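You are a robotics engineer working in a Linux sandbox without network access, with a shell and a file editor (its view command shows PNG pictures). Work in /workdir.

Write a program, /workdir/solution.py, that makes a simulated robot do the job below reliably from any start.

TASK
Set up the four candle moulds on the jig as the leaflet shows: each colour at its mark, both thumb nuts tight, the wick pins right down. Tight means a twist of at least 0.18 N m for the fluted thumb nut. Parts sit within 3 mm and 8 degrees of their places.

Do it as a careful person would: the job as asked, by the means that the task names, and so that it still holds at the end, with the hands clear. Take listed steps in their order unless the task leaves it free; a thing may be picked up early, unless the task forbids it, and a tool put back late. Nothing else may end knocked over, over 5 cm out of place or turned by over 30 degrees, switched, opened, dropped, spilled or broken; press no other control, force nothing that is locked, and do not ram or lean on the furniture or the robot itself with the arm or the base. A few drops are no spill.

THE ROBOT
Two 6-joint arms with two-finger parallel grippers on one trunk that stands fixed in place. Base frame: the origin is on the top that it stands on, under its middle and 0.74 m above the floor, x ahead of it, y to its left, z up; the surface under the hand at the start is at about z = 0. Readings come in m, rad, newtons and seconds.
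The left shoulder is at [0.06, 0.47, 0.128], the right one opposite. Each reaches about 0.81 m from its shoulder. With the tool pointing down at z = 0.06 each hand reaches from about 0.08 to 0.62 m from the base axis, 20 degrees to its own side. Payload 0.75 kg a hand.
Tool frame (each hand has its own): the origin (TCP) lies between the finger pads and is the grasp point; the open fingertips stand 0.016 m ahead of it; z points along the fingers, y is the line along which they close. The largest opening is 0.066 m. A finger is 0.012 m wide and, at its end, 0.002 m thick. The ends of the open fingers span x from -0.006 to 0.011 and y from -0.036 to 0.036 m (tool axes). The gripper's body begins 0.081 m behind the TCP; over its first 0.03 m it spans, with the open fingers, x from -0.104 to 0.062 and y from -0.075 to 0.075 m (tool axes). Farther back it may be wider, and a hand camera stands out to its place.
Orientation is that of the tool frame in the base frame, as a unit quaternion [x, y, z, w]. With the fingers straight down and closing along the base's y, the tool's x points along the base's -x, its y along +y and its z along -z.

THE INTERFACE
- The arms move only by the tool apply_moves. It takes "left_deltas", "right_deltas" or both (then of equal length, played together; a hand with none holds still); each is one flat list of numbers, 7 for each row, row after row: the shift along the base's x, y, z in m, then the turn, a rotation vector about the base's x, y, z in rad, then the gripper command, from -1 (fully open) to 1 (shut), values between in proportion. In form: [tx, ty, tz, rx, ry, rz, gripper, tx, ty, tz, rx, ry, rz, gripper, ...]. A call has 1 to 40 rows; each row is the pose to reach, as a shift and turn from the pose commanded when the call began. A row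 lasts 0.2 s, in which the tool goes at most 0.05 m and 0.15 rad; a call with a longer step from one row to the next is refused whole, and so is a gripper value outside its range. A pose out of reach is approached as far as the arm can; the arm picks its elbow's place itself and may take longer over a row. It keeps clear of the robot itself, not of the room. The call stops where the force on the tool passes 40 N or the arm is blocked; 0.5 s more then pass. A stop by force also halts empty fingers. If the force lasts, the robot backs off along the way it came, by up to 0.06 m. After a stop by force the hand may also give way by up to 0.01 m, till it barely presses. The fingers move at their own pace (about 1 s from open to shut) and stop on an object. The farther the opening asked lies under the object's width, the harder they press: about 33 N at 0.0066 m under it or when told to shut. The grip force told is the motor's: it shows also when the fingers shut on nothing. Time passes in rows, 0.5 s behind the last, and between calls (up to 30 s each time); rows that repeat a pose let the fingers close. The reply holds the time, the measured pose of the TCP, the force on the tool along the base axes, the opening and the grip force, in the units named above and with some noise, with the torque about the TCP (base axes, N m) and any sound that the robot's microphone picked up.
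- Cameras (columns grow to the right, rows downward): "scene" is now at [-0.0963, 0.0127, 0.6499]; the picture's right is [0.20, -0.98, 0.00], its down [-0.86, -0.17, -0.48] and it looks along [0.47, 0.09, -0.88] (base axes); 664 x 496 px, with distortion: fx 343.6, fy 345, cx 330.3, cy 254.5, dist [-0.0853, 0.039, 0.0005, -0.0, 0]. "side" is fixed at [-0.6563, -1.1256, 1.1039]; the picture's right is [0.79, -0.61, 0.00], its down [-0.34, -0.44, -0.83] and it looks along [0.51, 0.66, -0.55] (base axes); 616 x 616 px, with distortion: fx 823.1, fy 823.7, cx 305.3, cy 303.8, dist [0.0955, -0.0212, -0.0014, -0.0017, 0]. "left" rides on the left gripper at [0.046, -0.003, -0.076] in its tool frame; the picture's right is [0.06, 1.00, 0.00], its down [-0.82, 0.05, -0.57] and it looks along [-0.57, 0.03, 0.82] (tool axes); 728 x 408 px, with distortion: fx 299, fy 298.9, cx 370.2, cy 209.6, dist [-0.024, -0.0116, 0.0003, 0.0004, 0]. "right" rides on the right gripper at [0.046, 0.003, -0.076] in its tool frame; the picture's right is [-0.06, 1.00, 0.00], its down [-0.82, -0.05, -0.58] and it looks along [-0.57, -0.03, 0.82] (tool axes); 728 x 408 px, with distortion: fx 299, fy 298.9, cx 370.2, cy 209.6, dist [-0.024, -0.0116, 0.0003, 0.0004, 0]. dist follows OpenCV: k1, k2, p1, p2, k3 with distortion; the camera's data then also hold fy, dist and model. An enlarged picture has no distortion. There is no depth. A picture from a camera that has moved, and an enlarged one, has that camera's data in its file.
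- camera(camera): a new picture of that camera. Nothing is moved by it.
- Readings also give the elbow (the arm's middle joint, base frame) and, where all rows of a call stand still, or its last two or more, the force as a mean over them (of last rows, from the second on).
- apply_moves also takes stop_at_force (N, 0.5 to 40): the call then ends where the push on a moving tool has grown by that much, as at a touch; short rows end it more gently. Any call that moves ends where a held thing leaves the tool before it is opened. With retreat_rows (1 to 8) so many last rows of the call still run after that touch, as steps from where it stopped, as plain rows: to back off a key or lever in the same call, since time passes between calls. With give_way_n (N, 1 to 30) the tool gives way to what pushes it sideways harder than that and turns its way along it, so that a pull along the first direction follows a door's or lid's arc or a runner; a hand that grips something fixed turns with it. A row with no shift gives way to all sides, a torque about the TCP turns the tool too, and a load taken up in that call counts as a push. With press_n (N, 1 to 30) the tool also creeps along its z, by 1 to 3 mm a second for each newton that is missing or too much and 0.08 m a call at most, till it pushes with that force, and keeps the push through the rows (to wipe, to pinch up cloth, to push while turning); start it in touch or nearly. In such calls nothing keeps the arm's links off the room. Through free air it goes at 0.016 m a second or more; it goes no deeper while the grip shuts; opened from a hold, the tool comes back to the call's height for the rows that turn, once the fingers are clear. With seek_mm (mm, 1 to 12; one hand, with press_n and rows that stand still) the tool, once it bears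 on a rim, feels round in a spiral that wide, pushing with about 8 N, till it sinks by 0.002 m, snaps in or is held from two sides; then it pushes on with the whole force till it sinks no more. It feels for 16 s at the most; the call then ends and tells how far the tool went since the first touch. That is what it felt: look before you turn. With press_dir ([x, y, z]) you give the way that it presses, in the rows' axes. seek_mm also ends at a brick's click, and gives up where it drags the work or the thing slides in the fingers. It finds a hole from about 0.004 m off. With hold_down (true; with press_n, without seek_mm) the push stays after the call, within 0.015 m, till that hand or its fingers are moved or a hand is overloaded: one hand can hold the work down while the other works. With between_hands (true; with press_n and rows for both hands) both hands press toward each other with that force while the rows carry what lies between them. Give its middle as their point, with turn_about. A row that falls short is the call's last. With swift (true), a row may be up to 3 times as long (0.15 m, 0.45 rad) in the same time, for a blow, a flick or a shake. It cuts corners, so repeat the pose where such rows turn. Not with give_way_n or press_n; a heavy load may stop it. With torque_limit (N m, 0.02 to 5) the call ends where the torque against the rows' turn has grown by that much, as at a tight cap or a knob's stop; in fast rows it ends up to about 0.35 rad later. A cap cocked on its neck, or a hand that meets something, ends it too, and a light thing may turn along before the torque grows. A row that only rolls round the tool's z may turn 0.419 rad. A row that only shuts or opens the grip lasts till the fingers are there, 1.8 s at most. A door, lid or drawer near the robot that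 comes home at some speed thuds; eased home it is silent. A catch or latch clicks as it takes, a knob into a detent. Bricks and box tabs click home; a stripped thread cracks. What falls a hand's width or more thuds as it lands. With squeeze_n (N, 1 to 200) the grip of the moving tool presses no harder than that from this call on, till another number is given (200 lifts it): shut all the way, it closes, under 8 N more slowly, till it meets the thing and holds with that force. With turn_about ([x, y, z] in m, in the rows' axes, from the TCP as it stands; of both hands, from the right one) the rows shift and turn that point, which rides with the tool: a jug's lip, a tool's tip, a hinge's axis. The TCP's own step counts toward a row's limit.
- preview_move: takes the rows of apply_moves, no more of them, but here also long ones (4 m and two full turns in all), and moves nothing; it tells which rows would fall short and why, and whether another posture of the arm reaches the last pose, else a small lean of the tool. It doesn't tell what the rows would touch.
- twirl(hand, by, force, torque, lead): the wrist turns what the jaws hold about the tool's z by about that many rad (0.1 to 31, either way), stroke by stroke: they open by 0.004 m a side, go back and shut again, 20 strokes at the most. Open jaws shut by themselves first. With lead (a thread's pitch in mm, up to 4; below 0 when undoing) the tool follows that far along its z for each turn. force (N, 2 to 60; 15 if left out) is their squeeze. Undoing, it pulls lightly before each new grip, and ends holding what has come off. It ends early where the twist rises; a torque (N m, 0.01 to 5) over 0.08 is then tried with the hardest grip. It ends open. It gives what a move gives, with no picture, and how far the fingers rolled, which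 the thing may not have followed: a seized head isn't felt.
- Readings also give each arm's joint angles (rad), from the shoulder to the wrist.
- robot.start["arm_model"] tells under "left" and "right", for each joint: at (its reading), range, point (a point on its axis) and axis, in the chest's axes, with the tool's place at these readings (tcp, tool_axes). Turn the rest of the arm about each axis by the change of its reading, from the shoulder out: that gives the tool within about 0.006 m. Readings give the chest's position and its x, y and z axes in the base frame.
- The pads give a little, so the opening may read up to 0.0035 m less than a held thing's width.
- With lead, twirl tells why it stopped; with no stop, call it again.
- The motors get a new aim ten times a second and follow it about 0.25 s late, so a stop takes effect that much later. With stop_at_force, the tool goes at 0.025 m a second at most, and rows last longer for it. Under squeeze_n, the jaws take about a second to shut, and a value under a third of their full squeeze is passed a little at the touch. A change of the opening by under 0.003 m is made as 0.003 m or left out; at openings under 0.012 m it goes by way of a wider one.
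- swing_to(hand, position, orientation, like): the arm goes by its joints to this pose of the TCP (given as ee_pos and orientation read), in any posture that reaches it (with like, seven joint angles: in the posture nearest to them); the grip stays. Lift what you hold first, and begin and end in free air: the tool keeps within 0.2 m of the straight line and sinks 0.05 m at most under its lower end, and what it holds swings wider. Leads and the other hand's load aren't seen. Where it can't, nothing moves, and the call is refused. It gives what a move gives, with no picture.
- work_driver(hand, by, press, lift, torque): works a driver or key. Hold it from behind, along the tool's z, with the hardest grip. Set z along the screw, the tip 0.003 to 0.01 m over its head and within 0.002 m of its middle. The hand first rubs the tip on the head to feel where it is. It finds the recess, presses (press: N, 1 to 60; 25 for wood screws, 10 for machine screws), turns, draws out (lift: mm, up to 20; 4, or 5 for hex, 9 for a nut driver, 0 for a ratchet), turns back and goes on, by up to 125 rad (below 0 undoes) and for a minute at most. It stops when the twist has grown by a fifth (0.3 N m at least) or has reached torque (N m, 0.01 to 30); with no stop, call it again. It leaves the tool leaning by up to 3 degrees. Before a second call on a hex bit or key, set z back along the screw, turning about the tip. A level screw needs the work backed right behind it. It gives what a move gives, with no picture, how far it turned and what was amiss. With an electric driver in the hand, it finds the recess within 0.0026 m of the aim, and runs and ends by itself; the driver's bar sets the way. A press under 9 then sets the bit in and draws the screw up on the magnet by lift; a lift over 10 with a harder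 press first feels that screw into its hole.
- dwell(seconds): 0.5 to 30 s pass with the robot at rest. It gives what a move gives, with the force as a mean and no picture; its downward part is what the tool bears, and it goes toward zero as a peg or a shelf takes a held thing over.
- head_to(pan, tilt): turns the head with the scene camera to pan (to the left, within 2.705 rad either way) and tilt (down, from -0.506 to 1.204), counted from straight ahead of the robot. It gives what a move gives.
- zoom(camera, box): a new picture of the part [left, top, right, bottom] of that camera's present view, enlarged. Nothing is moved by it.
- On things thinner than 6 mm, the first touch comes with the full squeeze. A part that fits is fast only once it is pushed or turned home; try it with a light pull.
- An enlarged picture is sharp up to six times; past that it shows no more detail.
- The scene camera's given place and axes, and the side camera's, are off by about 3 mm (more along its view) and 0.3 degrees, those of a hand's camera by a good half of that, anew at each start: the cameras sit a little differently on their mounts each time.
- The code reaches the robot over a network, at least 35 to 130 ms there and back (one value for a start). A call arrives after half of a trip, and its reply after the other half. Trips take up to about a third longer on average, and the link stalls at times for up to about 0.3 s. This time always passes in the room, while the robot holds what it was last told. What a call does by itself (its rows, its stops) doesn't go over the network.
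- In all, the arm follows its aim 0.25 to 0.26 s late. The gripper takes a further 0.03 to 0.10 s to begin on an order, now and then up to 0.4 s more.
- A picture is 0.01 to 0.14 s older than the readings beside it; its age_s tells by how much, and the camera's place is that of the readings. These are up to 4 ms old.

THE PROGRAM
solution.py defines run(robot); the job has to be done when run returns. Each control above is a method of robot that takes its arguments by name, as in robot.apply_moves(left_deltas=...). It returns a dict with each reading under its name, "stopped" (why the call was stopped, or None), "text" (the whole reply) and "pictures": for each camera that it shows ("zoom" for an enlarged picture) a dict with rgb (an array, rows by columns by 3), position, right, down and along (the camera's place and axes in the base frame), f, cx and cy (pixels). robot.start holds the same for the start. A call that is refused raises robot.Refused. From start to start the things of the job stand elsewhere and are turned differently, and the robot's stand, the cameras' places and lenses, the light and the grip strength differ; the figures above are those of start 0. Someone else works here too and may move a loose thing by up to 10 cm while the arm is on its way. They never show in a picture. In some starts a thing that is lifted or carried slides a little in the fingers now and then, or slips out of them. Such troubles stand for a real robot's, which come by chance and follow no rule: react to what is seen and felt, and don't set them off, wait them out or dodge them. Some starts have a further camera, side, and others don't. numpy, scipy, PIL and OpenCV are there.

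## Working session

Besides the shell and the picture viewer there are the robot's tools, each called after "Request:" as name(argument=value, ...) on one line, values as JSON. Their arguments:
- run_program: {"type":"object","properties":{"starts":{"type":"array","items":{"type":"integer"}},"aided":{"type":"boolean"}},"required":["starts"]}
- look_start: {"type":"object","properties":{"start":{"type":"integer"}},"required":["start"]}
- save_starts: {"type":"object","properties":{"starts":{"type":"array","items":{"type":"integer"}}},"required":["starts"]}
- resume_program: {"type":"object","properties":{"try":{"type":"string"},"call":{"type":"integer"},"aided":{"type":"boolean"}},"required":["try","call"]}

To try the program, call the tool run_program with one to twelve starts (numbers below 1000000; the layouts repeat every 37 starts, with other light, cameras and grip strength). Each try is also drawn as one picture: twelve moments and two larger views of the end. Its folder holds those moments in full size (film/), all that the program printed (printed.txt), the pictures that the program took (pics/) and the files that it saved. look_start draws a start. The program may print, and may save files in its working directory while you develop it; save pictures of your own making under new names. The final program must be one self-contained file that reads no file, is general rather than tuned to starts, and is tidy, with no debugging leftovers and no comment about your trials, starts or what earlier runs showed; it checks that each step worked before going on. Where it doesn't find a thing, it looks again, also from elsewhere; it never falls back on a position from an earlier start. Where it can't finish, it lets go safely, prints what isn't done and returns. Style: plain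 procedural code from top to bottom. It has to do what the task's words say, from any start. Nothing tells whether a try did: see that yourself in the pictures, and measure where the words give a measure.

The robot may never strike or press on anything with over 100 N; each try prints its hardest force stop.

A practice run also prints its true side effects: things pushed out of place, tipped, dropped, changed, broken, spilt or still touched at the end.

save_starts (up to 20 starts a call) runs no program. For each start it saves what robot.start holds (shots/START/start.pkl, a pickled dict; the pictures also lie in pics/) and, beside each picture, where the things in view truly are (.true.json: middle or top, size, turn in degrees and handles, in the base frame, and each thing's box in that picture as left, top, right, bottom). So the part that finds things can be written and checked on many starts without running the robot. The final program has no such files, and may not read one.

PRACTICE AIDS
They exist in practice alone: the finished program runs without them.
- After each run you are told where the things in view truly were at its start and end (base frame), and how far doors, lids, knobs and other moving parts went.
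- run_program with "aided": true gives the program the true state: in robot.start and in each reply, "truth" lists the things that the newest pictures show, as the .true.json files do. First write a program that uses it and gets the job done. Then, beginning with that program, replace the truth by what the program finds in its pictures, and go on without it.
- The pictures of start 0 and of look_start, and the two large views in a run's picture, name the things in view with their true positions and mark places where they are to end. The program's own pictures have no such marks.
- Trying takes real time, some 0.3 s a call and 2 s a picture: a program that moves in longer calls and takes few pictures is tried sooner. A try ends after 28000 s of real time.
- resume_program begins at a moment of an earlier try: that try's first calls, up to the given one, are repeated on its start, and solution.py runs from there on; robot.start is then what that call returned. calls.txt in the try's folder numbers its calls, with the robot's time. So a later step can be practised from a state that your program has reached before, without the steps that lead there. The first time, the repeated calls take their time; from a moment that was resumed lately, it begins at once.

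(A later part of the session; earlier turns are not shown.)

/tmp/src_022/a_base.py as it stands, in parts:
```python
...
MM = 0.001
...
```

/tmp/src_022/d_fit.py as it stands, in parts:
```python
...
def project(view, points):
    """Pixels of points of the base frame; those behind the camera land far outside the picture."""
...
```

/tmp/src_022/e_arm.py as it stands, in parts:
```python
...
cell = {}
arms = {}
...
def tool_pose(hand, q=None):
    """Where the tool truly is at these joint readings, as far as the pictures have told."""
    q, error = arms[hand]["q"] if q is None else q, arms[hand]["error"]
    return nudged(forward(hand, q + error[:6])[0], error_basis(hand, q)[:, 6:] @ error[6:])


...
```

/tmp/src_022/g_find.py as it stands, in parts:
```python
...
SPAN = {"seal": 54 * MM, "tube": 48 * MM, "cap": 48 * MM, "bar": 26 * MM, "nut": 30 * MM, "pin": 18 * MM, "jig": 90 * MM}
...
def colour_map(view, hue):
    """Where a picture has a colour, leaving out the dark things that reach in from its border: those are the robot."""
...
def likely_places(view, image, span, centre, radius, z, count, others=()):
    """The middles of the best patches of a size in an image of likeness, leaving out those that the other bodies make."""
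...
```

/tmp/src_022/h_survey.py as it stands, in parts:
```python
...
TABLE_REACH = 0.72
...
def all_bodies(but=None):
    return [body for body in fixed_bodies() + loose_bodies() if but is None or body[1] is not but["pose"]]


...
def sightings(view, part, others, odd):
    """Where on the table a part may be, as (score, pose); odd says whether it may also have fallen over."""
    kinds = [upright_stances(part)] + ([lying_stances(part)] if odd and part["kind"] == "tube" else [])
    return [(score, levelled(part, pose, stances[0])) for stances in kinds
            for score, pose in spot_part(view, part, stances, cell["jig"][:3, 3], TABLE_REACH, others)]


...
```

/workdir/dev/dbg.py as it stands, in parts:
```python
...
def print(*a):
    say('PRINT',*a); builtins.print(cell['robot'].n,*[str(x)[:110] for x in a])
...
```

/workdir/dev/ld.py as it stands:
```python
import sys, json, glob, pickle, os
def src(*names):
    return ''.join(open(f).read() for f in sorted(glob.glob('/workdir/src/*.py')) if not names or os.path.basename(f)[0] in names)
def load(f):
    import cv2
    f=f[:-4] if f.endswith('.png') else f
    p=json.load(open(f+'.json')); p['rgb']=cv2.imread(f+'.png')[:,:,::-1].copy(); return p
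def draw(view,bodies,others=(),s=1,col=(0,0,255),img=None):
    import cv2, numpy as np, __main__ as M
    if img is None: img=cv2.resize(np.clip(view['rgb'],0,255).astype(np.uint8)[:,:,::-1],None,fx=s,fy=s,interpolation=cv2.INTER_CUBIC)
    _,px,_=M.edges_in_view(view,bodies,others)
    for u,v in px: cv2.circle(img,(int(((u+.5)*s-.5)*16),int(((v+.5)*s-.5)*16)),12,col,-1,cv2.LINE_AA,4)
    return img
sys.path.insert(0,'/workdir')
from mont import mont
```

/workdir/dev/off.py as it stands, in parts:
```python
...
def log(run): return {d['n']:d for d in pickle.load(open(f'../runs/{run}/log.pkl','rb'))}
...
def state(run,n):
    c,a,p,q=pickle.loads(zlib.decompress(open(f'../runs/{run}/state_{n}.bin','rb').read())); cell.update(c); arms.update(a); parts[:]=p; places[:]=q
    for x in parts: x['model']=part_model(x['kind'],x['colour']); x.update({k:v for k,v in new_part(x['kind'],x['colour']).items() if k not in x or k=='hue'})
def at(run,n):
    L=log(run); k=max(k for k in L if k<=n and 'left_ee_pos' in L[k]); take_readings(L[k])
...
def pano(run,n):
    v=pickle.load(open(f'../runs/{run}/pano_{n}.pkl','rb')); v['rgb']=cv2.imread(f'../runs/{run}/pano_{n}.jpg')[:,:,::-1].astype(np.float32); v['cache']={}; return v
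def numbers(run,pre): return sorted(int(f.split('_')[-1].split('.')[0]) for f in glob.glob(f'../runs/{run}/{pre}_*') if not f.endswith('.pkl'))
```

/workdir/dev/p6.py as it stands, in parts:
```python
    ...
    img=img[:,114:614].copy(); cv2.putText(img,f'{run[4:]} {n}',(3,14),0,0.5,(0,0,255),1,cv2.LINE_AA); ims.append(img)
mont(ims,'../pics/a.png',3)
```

View /workdir/runs/022_start55/film.png

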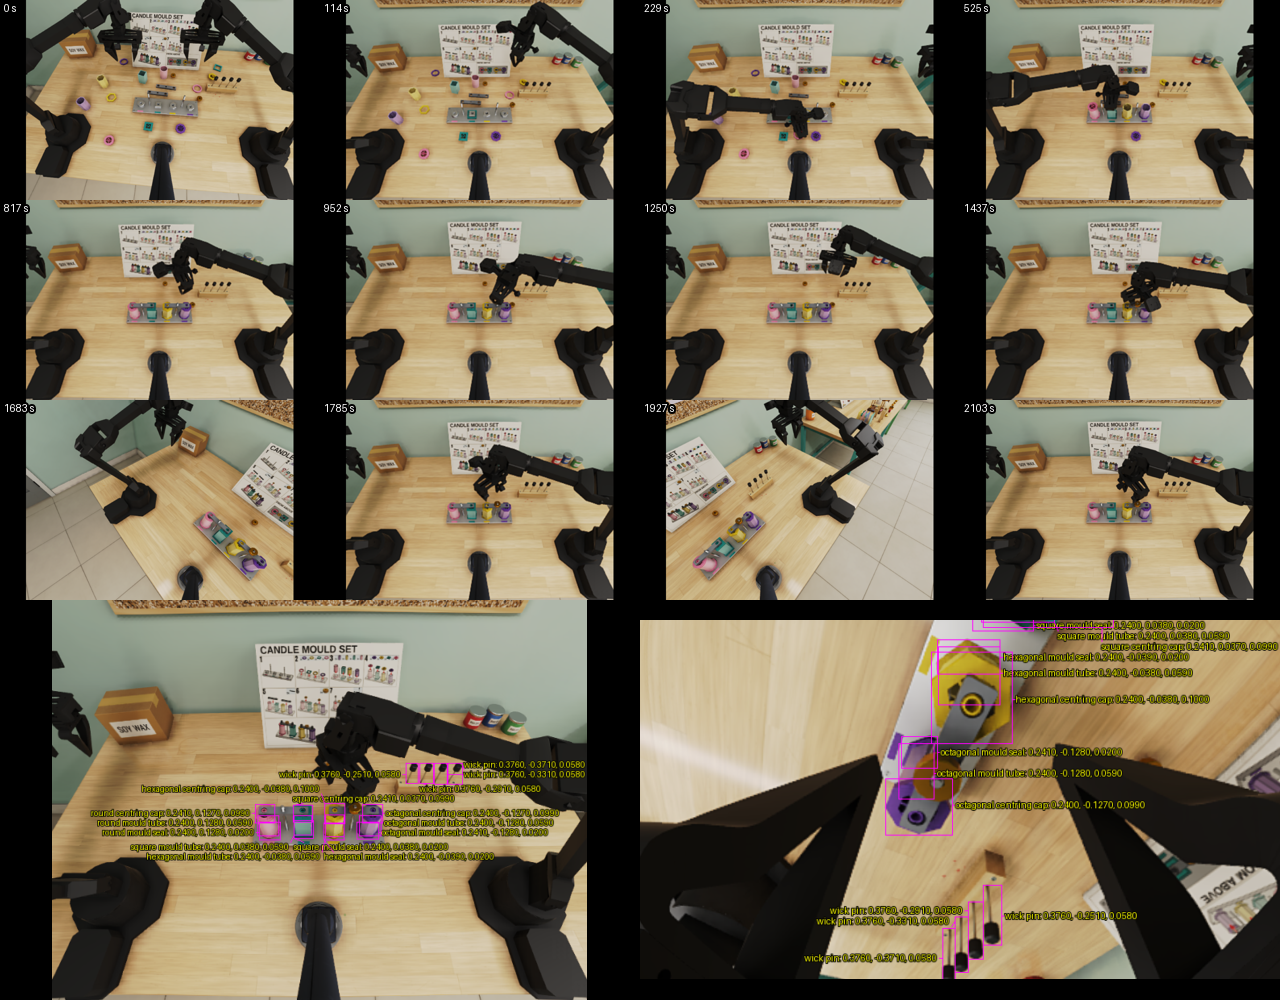

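```bash
cd /workdir/dev; grep -e survey -e ===== -e TROUBLE -e examine -e hunt ../runs/022_start55/out.txt | sed 's/  */ /g' | cut -c1-150 | head -70; ls ../runs/022_start55 | tr '\n' ' ' | cut -c1-1500; cat off.py
```

```text
 18 13 survey missing ['nut']
 18 13 ===== teal seal -> teal seal right 1.27 tilt -0.00 cant 0.00 head -22.90 20.00 at [ 556.25 -323.24 0. ] to [244.48 36.51 16. ]
 31 59 TROUBLE Trouble('the teal seal is not where it was')
 44 67 survey missing ['nut']
 44 67 ===== teal seal -> teal seal right 1.25 tilt -0.00 cant 0.00 head -29.52 20.00 at [ 554.68 -385.24 0. ] to [244.48 36.51 16. ]
 75 108 ===== yellow seal -> yellow seal left 0.37 tilt 8.00 cant 0.00 head -31.09 20.00 at [283.29 303.46 0. ] to [244.3 -39.49 16. ]
118 176 ===== pink seal -> table right 5.37 tilt -0.00 cant 0.00 head 45.00 20.00 at [ 379.9 -178.17 0. ] to [145. 0. 0.]
137 209 ===== pink seal -> pink seal left 0.35 tilt -0.00 cant 0.00 head -74.99 20.00 at [145.22 -0.22 0. ] to [244.7 126.51 16. ]
170 253 ===== purple seal -> table left 5.47 tilt -0.00 cant 0.00 head 77.54 20.00 at [562.31 291.87 0. ] to [100. 0. 0.]
189 285 ===== purple seal -> purple seal right 0.18 tilt -0.00 cant 0.00 head 89.90 20.00 at [99.02 0.67 -0. ] to [ 244.08 -129.49 16. ]
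234 334 survey missing ['nut']
234 334 ===== teal tube -> teal tube left 0.19 tilt -0.00 cant 0.00 head -15.19 50.60 at [414.13 140.51 0. ] to [244.48 36.51 24. ]
258 365 ===== yellow tube -> yellow tube left 0.69 tilt 8.00 cant 0.00 head -6.13 54.60 at [366.48 367.5 0. ] to [244.3 -39.49 24. ]
285 397 ===== purple tube -> purple tube left 5.45 tilt 24.00 cant 0.00 head -138.05 55.60 at [215. 428.57 0. ] to [ 244.08 -129.49 24. ]
311 431 ===== pink tube -> pink tube left 9.21 tilt -32.00 cant 0.00 head 105.00 56.50 at [457.12 22.11 0. ] to [244.7 126.51 24. ]
350 473 survey missing ['nut']
350 473 ===== pink cap -> pink cap left 0.65 tilt -0.00 cant 0.00 head -90.00 59.70 at [ 46.25 253.94 0. ] to [244.7 126.51 87. ]
374 502 ===== teal cap -> teal cap left 0.72 tilt -0.00 cant 0.00 head -93.44 53.80 at [130.29 75.99 0. ] to [244.48 36.51 87. ]
403 530 ===== yellow cap -> yellow cap right 0.63 tilt -0.00 cant 0.00 head -8.14 57.80 at [ 473.34 -275.89 0. ] to [244.3 -39.49 87. ]
428 565 ===== purple cap -> purple cap right 0.62 tilt -0.00 cant 0.00 head 75.05 58.80 at [130.79 -81.29 0. ] to [ 244.08 -129.49 87. ]
463 595 survey missing ['nut']
463 595 ===== bar -> left bar left 1.30 tilt 8.00 cant 0.00 head -95.40 32.00 at [374.99 2.28 0. ] to [244.59 81.51 101. ]
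487 626 ===== bar -> table left 7.48 tilt -0.00 cant -10.00 head -94.07 32.00 at [329.31 47.47 0. ] to [115. 0. 0.]
504 648 ===== bar -> right bar right 0.10 tilt -0.00 cant 0.00 head 60.12 32.00 at [114.96 0.62 -0. ] to [244.19 -84.49 101. ]
544 694 survey missing ['nut']
565 722 examine nut [307.39 -46.49 5. ] None
576 750 examine nut [ 208.39 -157.49 5. ] None
582 767 examine nut [ 169.39 -130.49 5. ] None
591 790 examine nut [193.39 19.51 5. ] None
605 822 examine nut [244.39 -28.49 5. ] None
616 852 examine nut [187.39 133.51 5. ] None
644 889 examine raised Trouble('the left arm was stopped: stopped in row 10 (left hand): the force on the tool passed its limit at 40 N (the readings 
644 889 hunt raised Trouble('the left arm was stopped: stopped in row 10 (left hand): the force on the tool passed its limit at 40 N (the readings are
644 889 TROUBLE Trouble('the left arm was stopped: stopped in row 10 (left hand): the force on the tool passed its limit at 40 N (the readings are fro
659 900 survey missing ['nut']
680 928 examine nut [307.39 -46.49 5. ] None
691 954 examine nut [ 172.39 -133.49 5. ] None
697 966 examine nut [ 208.39 -160.49 5. ] None
706 989 examine nut [196.39 19.51 5. ] None
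720 1020 examine nut [244.39 -28.49 5. ] None
730 1047 examine nut [187.39 127.51 5. ] None
757 1098 examine nut [ 391.39 -235.49 5. ] None
770 1112 hunt raised Trouble('the nut is not to be found')
770 1112 TROUBLE Trouble('the nut is not to be found')
781 1116 survey missing ['nut']
800 1135 examine nut [307.39 -46.49 5. ] None
814 1172 examine nut [ 208.39 -157.49 5. ] None
820 1188 examine nut [ 163.39 -130.49 5. ] None
829 1210 examine nut [193.39 19.51 5. ] None
843 1242 examine nut [244.39 -28.49 5. ] None
853 1270 examine nut [187.39 127.51 5. ] None
878 1293 hunt raised Trouble('the nut is not to be found')
878 1293 TROUBLE Trouble('the nut is not to be found')
889 1296 survey missing ['nut']
889 1296 ===== nut -> right nut right 0.78 tilt 8.00 cant 0.00 head 126.87 40.80 at [ 309.28 -185.09 0. ] to [244.19 -84.49 111. ]
1071 1528 examine nut [307.39 -46.49 5. ] None
1085 1565 examine nut [ 208.39 -157.49 5. ] None
1091 1580 examine nut [ 169.39 -130.49 5. ] None
1101 1608 examine nut [196.39 19.51 5. ] None
1113 1640 examine nut [247.39 -31.49 5. ] None
1125 1671 examine nut [187.39 130.51 5. ] None
1149 1688 hunt raised Trouble('the nut is not to be found')
1149 1688 TROUBLE Trouble('the nut is not to be found')
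1160 1691 survey missing ['nut']
1181 1720 examine nut [307.39 -46.49 5. ] None
1192 1748 examine nut [ 208.39 -157.49 5. ] None
1198 1764 examine nut [ 166.39 -130.49 5. ] None
1209 1793 examine nut [193.39 19.51 5. ] None
1220 1827 examine nut [244.39 -25.49 5. ] None
1235 1870 examine nut [187.39 130.51 5. ] None
any_1071.pkl any_1085.pkl any_1091.pkl any_1101.pkl any_1113.pkl any_1125.pkl any_1181.pkl any_1192.pkl any_1198.pkl any_1209.pkl any_1220.pkl any_1235.pkl any_1261.pkl any_1304.pkl any_1318.pkl any_1326.pkl any_1337.pkl any_1348.pkl any_565.pkl any_576.pkl any_582.pkl any_591.pkl any_605.pkl any_616.pkl any_680.pkl any_691.pkl any_697.pkl any_706.pkl any_720.pkl any_730.pkl any_757.pkl any_800.pkl any_814.pkl any_820.pkl any_829.pkl any_843.pkl any_853.pkl calls.txt film film.png fits.pkl log.pkl out.txt pano_1160.jpg pano_1160.pkl pano_1285.jpg pano_1285.pkl pano_18.jpg pano_18.pkl pano_234.jpg pano_234.pkl pano_350.jpg pano_350.pkl pano_44.jpg pano_44.pkl pano_463.jpg pano_463.pkl pano_544.jpg pano_544.pkl pano_659.jpg pano_659.pkl pano_781.jpg pano_781.pkl pano_889.jpg pano_889.pkl pics printed.txt solution.py state_1071.bin state_1085.bin state_1091.bin state_1101.bin state_1113.bin state_1125.bin state_1149.bin state_1160.bin state_118.bin state_1181.bin state_1192.bin state_1198.bin state_1209.bin state_1220.bin state_1235.bin state_1261.bin state_1274.bin state_1285.bin state_1304.bin state_1318.bin state_1326.bin state_1337.bin state_1348.bin state_1359.bin state_137.bin state_170.bin state_18.bin state_189.bin state_234.bin state_258.bin state_285.bin state_31.bin state_311.bin state_350.bin state_374.bin state_403.bin state_428.bin state_44.bin state_463.bin state_487.bin state_504.bin state_544.bin state_565.bin state_576.bin state_582.bin state_591.bin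 state_605.
# offline helpers: load a saved state of a run and its pictures
from ld import *
exec(src())
import zlib
np.set_printoptions(precision=2, suppress=True, linewidth=200)
U=np.r_[[1000]*3,[57.3]*3]
@functools.cache
def log(run): return {d['n']:d for d in pickle.load(open(f'../runs/{run}/log.pkl','rb'))}
@functools.cache
def files(run):
    N=[n for n,d in log(run).items() if d['call'] in('camera','zoom')]
    F=sorted(glob.glob(f'../runs/{run}/pics/*.png'),key=lambda f:int(os.path.basename(f).split('_')[0]))[-len(N):]
    return dict(zip(N,F))
def state(run,n):
    c,a,p,q=pickle.loads(zlib.decompress(open(f'../runs/{run}/state_{n}.bin','rb').read())); cell.update(c); arms.update(a); parts[:]=p; places[:]=q
    for x in parts: x['model']=part_model(x['kind'],x['colour']); x.update({k:v for k,v in new_part(x['kind'],x['colour']).items() if k not in x or k=='hue'})
def at(run,n):
    L=log(run); k=max(k for k in L if k<=n and 'left_ee_pos' in L[k]); take_readings(L[k])
def view_at(run,n,hand):
    at(run,n); v=make_view(load(files(run)[n])); v['pose']=tool_pose(hand)@arms[hand]['eye']; return v
def pano(run,n):
    v=pickle.load(open(f'../runs/{run}/pano_{n}.pkl','rb')); v['rgb']=cv2.imread(f'../runs/{run}/pano_{n}.jpg')[:,:,::-1].astype(np.float32); v['cache']={}; return v
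def numbers(run,pre): return sorted(int(f.split('_')[-1].split('.')[0]) for f in glob.glob(f'../runs/{run}/{pre}_*') if not f.endswith('.pkl'))
```

```bash
cd /workdir/dev; cat > n5.py <<'E'
from off import *
run='022_start55'
state(run,544); v=pano(run,544)
nut=[p for p in parts if p['kind']=='nut' and p['pose'] is None][0]
for p in parts:
    if p['kind']=='nut' and p['pose'] is not None: print(p['pose'][:3,3])
m=colour_map(v,'brass')
print('wood',np.exp(v['wood'])-12)
P=likely_places(v,m,SPAN['nut'],cell['jig'][:3,3],TABLE_REACH,8*MM,12,all_bodies()); print(P*1000)
print([(round(s,2),p[:3,3]*1000) for s,p in sightings(v,nut,all_bodies(),False)])
c=project(v,np.array([0.33,0,0])).astype(int)
a=v['rgb'][c[1]-230:c[1]+230,c[0]-420:c[0]+420]; b=np.repeat(m[c[1]-230:c[1]+230,c[0]-420:c[0]+420,None]*255,3,2)
cv2.imwrite('../pics/a.png',np.vstack([a,b])[:,:,::-1])
E
python3 n5.py
```

```text
[ 0.31 -0.19  0.  ]
wood [201. 179. 132.]
[]
[(0.0, array([251.18,  -0.49,   0.  ]))][ WARN:0@0.757] global loadsave.cpp:1063 imwrite_ Unsupported depth image for selected encoder is fallbacked to CV_8U.
```

View /workdir/pics/a.png

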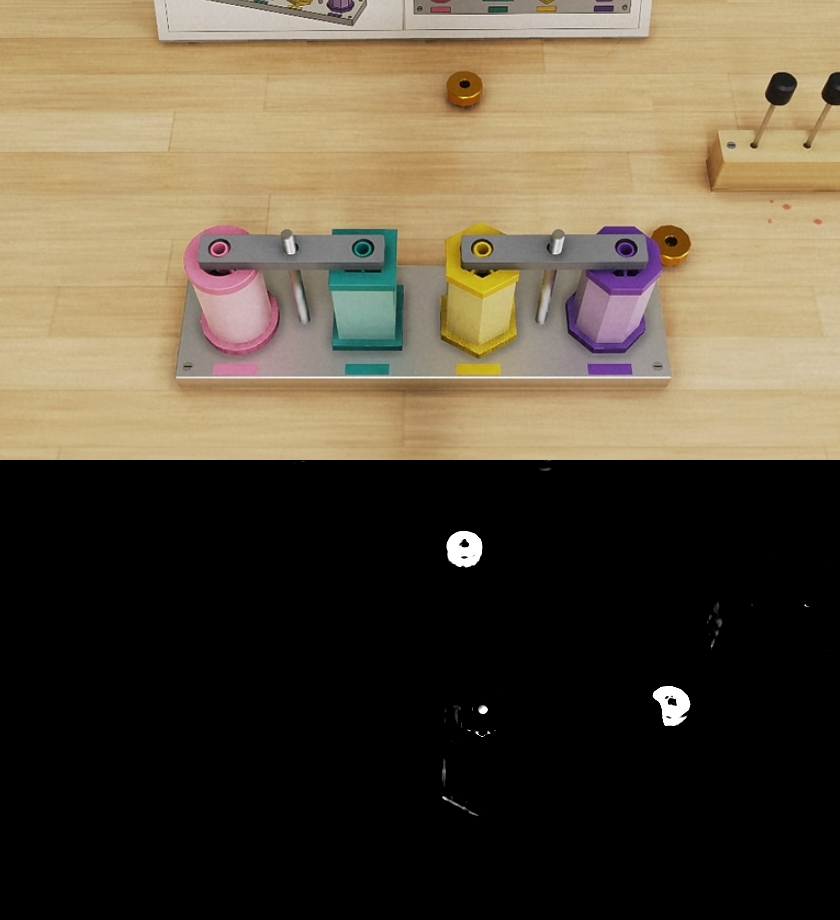

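```bash
cd /workdir/dev; cat > n6.py <<'E'
from off import *
import sys
out=[]
for run in sys.argv[1:]:
    n=numbers(run,'pano')[0]; state(run,n); v=pano(run,n)
    B=cell['big things']; B=B[B[:,2]==0]
    im=v['rgb'].astype(np.uint8).copy()
    for p in project(v,B): cv2.circle(im,(int(p[0]),int(p[1])),4,(255,0,0),-1)
    out.append(cv2.resize(im[100:900],None,fx=0.5,fy=0.5,interpolation=cv2.INTER_AREA))
cv2.imwrite('../pics/a.png',np.vstack(out)[:,:,::-1])
E
python3 n6.py 022_start55 020_start18 022_start39
```

```text
(no output)
```

View /workdir/pics/a.png

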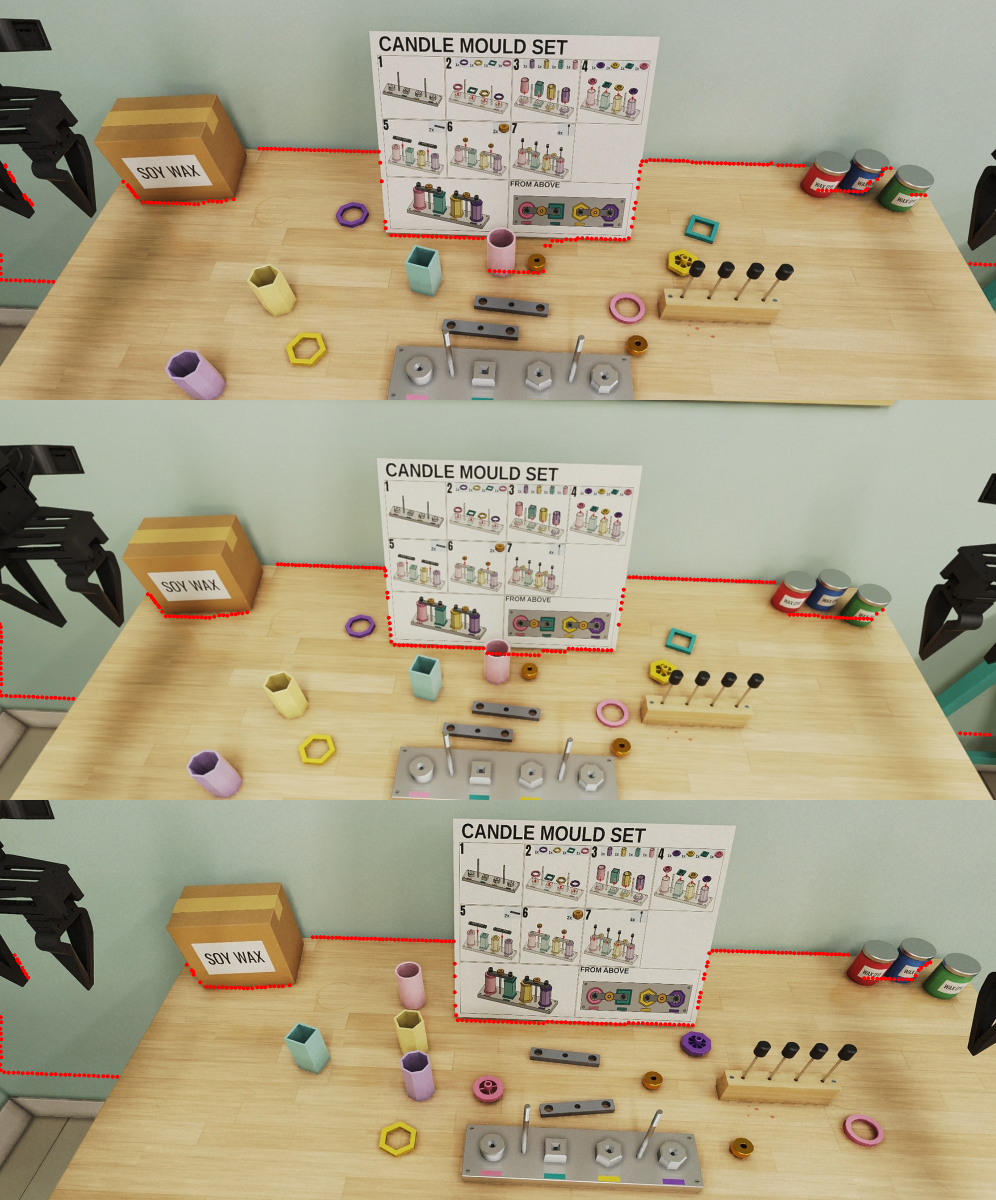

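```bash
cd /workdir/dev; cat > n7.py <<'E'
from off import *
run='022_start55'
state(run,644)
L=log(run)
for n in range(617,647):
    d=L[n]
    if d['call'] in('camera','zoom'): continue
    a=d['args']; r=a.get('left_deltas') or a.get('right_deltas')
    print(n,d['call'],round(d.get('t',0),1),'L' if 'left_deltas' in a else 'R', None if r is None else (len(r)//7,np.array(r[-7:])), np.array(d.get('left_ee_pos',[0]))*1000, np.array(d.get('right_ee_pos',[0]))*1000,d.get('left_contact_force'), d.get('stopped'))
print(L[644]['text'])
at(run,644); T=tool_pose('left'); print(T, arms['left']['q'])
print('rows'); print(np.array(L[644]['args']['left_deltas']).reshape(-1,7))
E
python3 n7.py; grep -a "^6[1-4]" ../runs/022_start55/out.txt | sed 's/  */ /g' | cut -c1-200
```

```text
617 apply_moves 860.0 R (16, array([ 0.06, -0.12,  0.07,  0.01, -0.  , -0.92, -1.  ])) [259.6 474.  302.9] [ 336.2 -163.5  248. ] [0.0, 0.0, 0.3] None
618 apply_moves 863.8 R (16, array([ 0.01, -0.15,  0.03,  0.01,  0.02, -1.13, -1.  ])) [259.6 474.  302.9] [ 350.  -311.7  286.1] [0.9, -0.3, -0.2] None
619 apply_moves 869.6 R (26, array([-0.08, -0.15,  0.01,  0.02,  0.01, -1.62, -1.  ])) [259.6 474.  302.9] [ 267.2 -467.8  301.5] [-0.8, 0.0, -0.5] None
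620 head_to 871.3 R None [259.6 473.8 302.9] [ 266.2 -468.2  301.6] [0.2, -1.0, -1.1] None
631 head_to 876.0 R None [259.6 473.9 303.1] [ 265.7 -468.2  301.2] [-0.6, -0.6, -0.3] None
642 apply_moves 882.3 L (16, array([ 0.28, -0.1 , -0.01, -0.07, -0.5 , -0.3 , -1.  ])) [540.2 371.6 291.8] [ 265.1 -468.4  301.3] [-12.0, 1.9, -4.8] None
643 apply_moves 886.1 L (16, array([ 0.11, -0.19, -0.01, -0.16, -0.44, -0.17, -1.  ])) [654.3 182.5 278.7] [ 264.9 -468.5  301.3] [-12.9, 8.4, -4.7] None
644 apply_moves 888.6 L (14, array([-0.03, -0.01, -0.06,  0.18,  0.34, -0.09, -1.  ])) [687.7 119.6 280.9] [ 264.7 -468.5  301.4] [-17.7, 11.0, -4.7] stopped in row 10 (left hand): the force on the tool passed its limit at 40 N (the readings are from after the stop); the commanded pose is now the measured one
645 apply_moves 889.6 L (2, array([ 0.  , -0.02,  0.01, -0.05, -0.08, -0.01, -1.  ])) [690.9 100.3 291.5] [ 264.8 -468.5  301.4] [-18.0, 11.3, -5.4] None
646 swing_to 890.5 R None [690.9  99.3 291.4] [ 264.8 -468.5  301.4] [8.5, -5.7, 1.5] None
t: 888.6
left_ee_pos: [0.6877, 0.1196, 0.2809]
left_orientation: [0.265, 0.804, -0.084, 0.526]
left_contact_force: [-17.7, 11.0, -4.7]
left_torque: [0.16, 0.18, 0.04]
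left_width: 0.066
left_grip_force: 0.1
left_joint angles: [0.52, 0.728, 0.0, 0.658, -0.066, 0.634, -0.087]
left_elbow: [0.2719, 0.349, 0.312]
right_ee_pos: [0.2647, -0.4685, 0.3014]
right_orientation: [-0.009, 1.0, -0.003, -0.001]
right_contact_force: [-0.6, -0.3, -0.7]
right_torque: [0.01, -0.03, 0.01]
right_width: 0.066
right_grip_force: 0.0
right_joint angles: [0.016, -0.475, 0.0, 1.778, -0.007, 1.841, -0.007]
right_elbow: [-0.024, -0.4712, 0.422]
left joints allow a turn about the tool's z of: [2.967, -3.142]
chest position: [-0.0, -0.0002, 0.1281]
chest axes: [[1.0, 0.0, 0.0], [0.0, 1.0, 0.0], [0.0, 0.0, 1.0]]
head pan, tilt: [-0.902, 1.0]
stops so far: 1, the hardest at 40 N
stopped in row 10 (left hand): the force on the tool passed its limit at 40 N (the readings are from after the stop); the commanded pose is now the measured one
[[-0.36  0.51  0.78  0.7 ]
 [ 0.3   0.86 -0.42  0.13]
 [-0.88  0.08 -0.46  0.27]
 [ 0.    0.    0.    1.  ]] [-0.52  0.73  0.66  0.07  0.63  0.09]
rows
[[ 0.02 -0.03 -0.01 -0.02 -0.03 -0.01 -1.  ]
 [ 0.03 -0.05 -0.02 -0.05 -0.06 -0.02 -1.  ]
 [ 0.04 -0.08 -0.03 -0.07 -0.09 -0.03 -1.  ]
 [ 0.04 -0.07 -0.05 -0.03 -0.05 -0.05 -1.  ]
 [ 0.04 -0.07 -0.07 -0.   -0.02 -0.08 -1.  ]
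 [ 0.05 -0.07 -0.09 -0.   -0.03 -0.12 -1.  ]
 [ 0.05 -0.07 -0.09 -0.   -0.03 -0.12 -1.  ]
 [ 0.04 -0.06 -0.07  0.02  0.01 -0.11 -1.  ]
 [ 0.02 -0.05 -0.06  0.04  0.06 -0.11 -1.  ]
 [ 0.02 -0.05 -0.05  0.07  0.12 -0.1  -1.  ]
 [ 0.01 -0.04 -0.05  0.1   0.17 -0.1  -1.  ]
 [-0.01 -0.02 -0.06  0.15  0.28 -0.09 -1.  ]
 [-0.03 -0.01 -0.06  0.18  0.34 -0.09 -1.  ]
 [-0.03 -0.01 -0.06  0.18  0.34 -0.09 -1.  ]]
610 842 travel right [242.69 -73.12 190. ] off [-0.24 0.57 -0.88 0.15 0.05 0.16] q [1.15 0.27 1.34 0.01 1.53 0.6 ]
611 842 take_bearings right 0.84 [-0.86 -0.78 -0.21 0.29 -0.23 -0.02]
611 842 look_down_on [257.84 -61.29 101. ] ('right', array([199.16, -95.31, 263.66]))
614 852 travel right [273. -49.46 190. ] off [ 0.57 0.08 -0.64 -0.26 -0.09 0.04] q [ 1.11 0.41 1.13 0.01 1.61 -2.58]
615 852 take_bearings right 0.81 [ 0.84 0.39 1.05 -0.03 0.35 0. ]
615 852 look_down_on [257.84 -61.29 101. ] ('right', array([316.97, -27.27, 265.15]))
616 852 fit_anyhow nut 0.05 point [257.84 -61.29 101. ] [249.01 -66.93 94.1 ] lean 80.36 low 79.12
616 852 examine nut [187.39 133.51 5. ] None
619 870 travel right [ 270. -470. 300.] off [ 0.46 -0.55 -0.17 -0.14 -0.1 0.06] q [ 0.02 -0.47 1.78 -0.01 1.84 -0.01]
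644 889 travel raised Trouble('the left arm was stopped: stopped in row 10 (left hand): the force on the tool passed its limit at 40 N (the readings are from after the stop); the commanded pose is now
644 889 look_down_on raised Trouble('the left arm was stopped: stopped in row 10 (left hand): the force on the tool passed its limit at 40 N (the readings are from after the stop); the commanded pose 
644 889 examine raised Trouble('the left arm was stopped: stopped in row 10 (left hand): the force on the tool passed its limit at 40 N (the readings are from after the stop); the commanded pose is no
644 889 hunt raised Trouble('the left arm was stopped: stopped in row 10 (left hand): the force on the tool passed its limit at 40 N (the readings are from after the stop); the commanded pose is now t
644 889 PRINT Trouble: the left arm was stopped: stopped in row 10 (left hand): the force on the tool passed its limit at 40 N (the readings are from after the stop); the commanded pose is now the mea
644 889 TROUBLE Trouble('the left arm was stopped: stopped in row 10 (left hand): the force on the tool passed its limit at 40 N (the readings are from after the stop); the commanded pose is now the m
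646 890 regain_command left True [-0.1 -1.03 -0.02 0.08 -0. -0.43]
648 898 travel left [270. 470. 300.] off [-0.14 -0.62 0.23 -0.06 0.1 0.06] q [-0.04 -0.5 1.8 0.06 1.81 -0.02]
```

```bash
cd /workdir; ls; ls src dev; wc -l src/*; cat src/a_base.py src/b_model.py
```

```text
__pycache__
dev
mont.py
pics
runs
shots
solution.py
src
start0
dev:
a1.py
a2.py
all.pkl
build.py
c1.py
c2.py
cam.py
ch21.py
ch22.py
ch23.py
dbg.py
e1.py
e10.py
e11.py
e2.py
e3.py
e4.py
e5.py
e6.py
e7.py
e8.py
e9.py
f1.py
fake.py
g1.pkl
g1.py
g2.py
g3.py
g4.py
geo.py
geo2.py
h1.pkl
h1.py
h2.py
j1.py
j2.py
j3.py
j4.py
j5.py
jig.pkl
kin.py
ld.py
lg.sh
lint.py
mkstate.py
mos.py
n1.py
n2.py
n3.py
n4.py
n5.py
n6.py
n7.py
off.py
p1.py
p2.py
p5.py
p6.py
p7.pkl
p7.py
p8.py
p9.py
q1.py
q2.py
q3.py
q4.py
q5.py
q6.py
q7.py
q8.py
q9.py
rec.py
s1.py
s2.py
st.py
sub.py
t1.py
tr.py
tr.sh
v1.py
vol.npz
xlib.py
xmove.py
z1.py
z10.py
z11.py
z12.py
z2.py
z3.py
z4.py
z5.py
z6.py
z7.py
z8.py
z9.py

src:
a_base.py
b_model.py
c_parts.py
d_fit.py
e_arm.py
f_hand.py
g_find.py
h_survey.py
i_plan.py
j_steps.py
k_hunt.py
l_main.py
    93 src/a_base.py
    84 src/b_model.py
    75 src/c_parts.py
   197 src/d_fit.py
   276 src/e_arm.py
   107 src/f_hand.py
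   238 src/g_find.py
   223 src/h_survey.py
   252 src/i_plan.py
   578 src/j_steps.py
   178 src/k_hunt.py
    69 src/l_main.py
  2370 total
"""Sets up the four candle moulds on the jig in the leaflet's order: seals, tubes, caps, bars, nuts, wick pins.

Every part is found in the head camera, measured again in the hand camera before it is gripped, and steered
onto its place by fitting wire models of the jig and of the held part to the hand camera's pictures.
Lengths are in metres and angles in radians; a pose is a 4 x 4 matrix in the base frame.
"""
import functools
import itertools

import cv2
import numpy as np
from scipy.spatial import ConvexHull, cKDTree
from scipy.spatial.transform import Rotation

MM = 0.001
DEG = np.pi / 180


# ---------------------------------------------------------------- poses

def rot_z(a):
    return np.array([[np.cos(a), -np.sin(a), 0], [np.sin(a), np.cos(a), 0], [0, 0, 1.0]])


def rot_y(a):
    return np.array([[np.cos(a), 0, np.sin(a)], [0, 1.0, 0], [-np.sin(a), 0, np.cos(a)]])


def rot_of(vector):
    return cv2.Rodrigues(np.array(vector, float))[0]


def vec_of(R):
    return Rotation.from_matrix(R).as_rotvec()


def make_pose(p, R=None):
    T = np.eye(4)
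    T[:3, 3] = p
    if R is not None:
        T[:3, :3] = R
    return T


def inverse(T):
    return make_pose(-T[:3, :3].T @ T[:3, 3], T[:3, :3].T)


def carry(T, points):
    return np.asarray(points) @ T[:3, :3].T + T[:3, 3]


def shifted(T, d):
    return make_pose(T[:3, 3] + d, T[:3, :3])


def spun(T, a):
    """The pose turned about its own z."""
    return T @ make_pose([0, 0, 0], rot_z(a))


def nudged(T, x, pivot=None):
    """The pose turned by x[3:] about the pivot (its own origin if none is given) and shifted by x[:3]."""
    pivot = T[:3, 3] if pivot is None else pivot
    R = rot_of(x[3:])
    return make_pose(pivot + R @ (T[:3, 3] - pivot) + x[:3], R @ T[:3, :3])


def gap(A, B):
    """The shift and turn that take pose B to pose A."""
    return np.r_[A[:3, 3] - B[:3, 3], vec_of(A[:3, :3] @ B[:3, :3].T)]


def yaw_of(T):
    return np.arctan2(T[1, 0] - T[0, 1], T[0, 0] + T[1, 1])


def lean_of(T):
    return np.arccos(np.clip(T[2, 2], -1, 1))


def stands(T):
    return lean_of(T) < 8 * DEG


def wrap(a, period=2 * np.pi):
    return (a + period / 2) % period - period / 2


def length(v):
    return np.linalg.norm(v, axis=-1)


# ---------------------------------------------------------------- wire models (built in mm, kept in m)

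def new_model():
    return {"points": np.zeros((0, 3)), "tangents": np.zeros((0, 3)), "barrels": [], "solids": [], "black": False}


def add_line(model, a, b, count=None):
    a, b = np.array(a, float), np.array(b, float)
    count = count or max(2, int(length(b - a) / 2.17))
    s = (np.arange(count)[:, None] + 0.75) / (count + 0.5)
    model["points"] = np.vstack([model["points"], (a + s * (b - a)) * MM])
    model["tangents"] = np.vstack([model["tangents"], np.tile((b - a) / length(b - a), (count, 1))])


def corners(sides, half, z, at=(0, 0)):
    """Corners of a rectangle (half is a pair) or of a regular polygon that has a flat toward x."""
    if np.ndim(half):
        xy = np.array([[1, 1], [-1, 1], [-1, -1], [1, -1]]) * np.array(half, float)
    else:
        a = (np.arange(sides) + 0.5) * 2 * np.pi / sides
        xy = np.c_[np.cos(a), np.sin(a)] * half / np.cos(np.pi / sides)
    return np.c_[xy + at, np.full(len(xy), float(z))]


def add_rim(model, sides, half, z, at=(0, 0)):
    """A level outline; no sides means a circle."""
    if sides:
        c = corners(sides, half, z, at)
        for a, b in zip(c, np.roll(c, -1, 0)):
            add_line(model, a, b)
        return
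    count = 56 if half > 10.2 else 24
    a = np.arange(count) * 2 * np.pi / count
    ring = np.c_[at[0] + half * np.cos(a), at[1] + half * np.sin(a), np.full(count, z)]
    model["points"] = np.vstack([model["points"], ring * MM])
    model["tangents"] = np.vstack([model["tangents"], np.c_[-np.sin(a), np.cos(a), 0 * a]])


def add_flanks(model, sides, half, z0, z1, at=(0, 0)):
    """The upright edges of a prism, or the two outlines of a cylinder."""
    if not sides:
        model["barrels"].append(np.array([at[0], at[1], half, z0, z1]) * MM)
        return
    for a, b in zip(corners(sides, half, z0, at), corners(sides, half, z1, at)):
        add_line(model, a, b)


def walls(sides, half, at, grow):
    """The upright planes of a prism as rows (normal, offset), moved outward by grow."""
    count = sides or 24
    a = np.arange(count) * 2 * np.pi / count
    normals = np.c_[np.cos(a), np.sin(a), 0 * a]
    reach = np.tile(half, 2) if np.ndim(half) else half * (1 if sides or grow > 0 else np.cos(np.pi / count))
    return np.c_[normals, (reach + grow + normals[:, :2] @ at) * MM]


def add_solid(model, sides, half, z0, z1, at=(0, 0), bore=0, bore_sides=None):
    """A prism that hides what lies behind it."""
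    planes = np.vstack([walls(sides, half, at, -0.1), [0, 0, 1, (z1 - 0.1) * MM], [0, 0, -1, -(z0 + 0.1) * MM]])
    hole = walls(sides if bore_sides is None else bore_sides, bore, at, 0.1) if bore else None
    model["solids"].append((planes, hole))


def add_prism(model, sides, half, z0, z1, at=(0, 0), bore=0):
    add_solid(model, sides, half, z0, z1, at, bore)
    add_flanks(model, sides, half, z0, z1, at)
    for z in (z0, z1):
        add_rim(model, sides, half, z, at)
        if bore:
            add_rim(model, sides, bore, z, at)


def add_model(model, other, pose):
    """Joins another model to this one, at a pose that keeps it upright."""
    def moved(planes):
        normals = planes[:, :3] @ pose[:3, :3].T
        return np.c_[normals, planes[:, 3] + normals @ pose[:3, 3]]

    model["points"] = np.vstack([model["points"], carry(pose, other["points"])])
    model["tangents"] = np.vstack([model["tangents"], other["tangents"] @ pose[:3, :3].T])
    model["barrels"] += [np.r_[carry(pose, [x, y, 0])[:2], r, z0, z1] for x, y, r, z0, z1 in other["barrels"]]
    model["solids"] += [(moved(planes), None if hole is None else moved(hole)) for planes, hole in other["solids"]]
```

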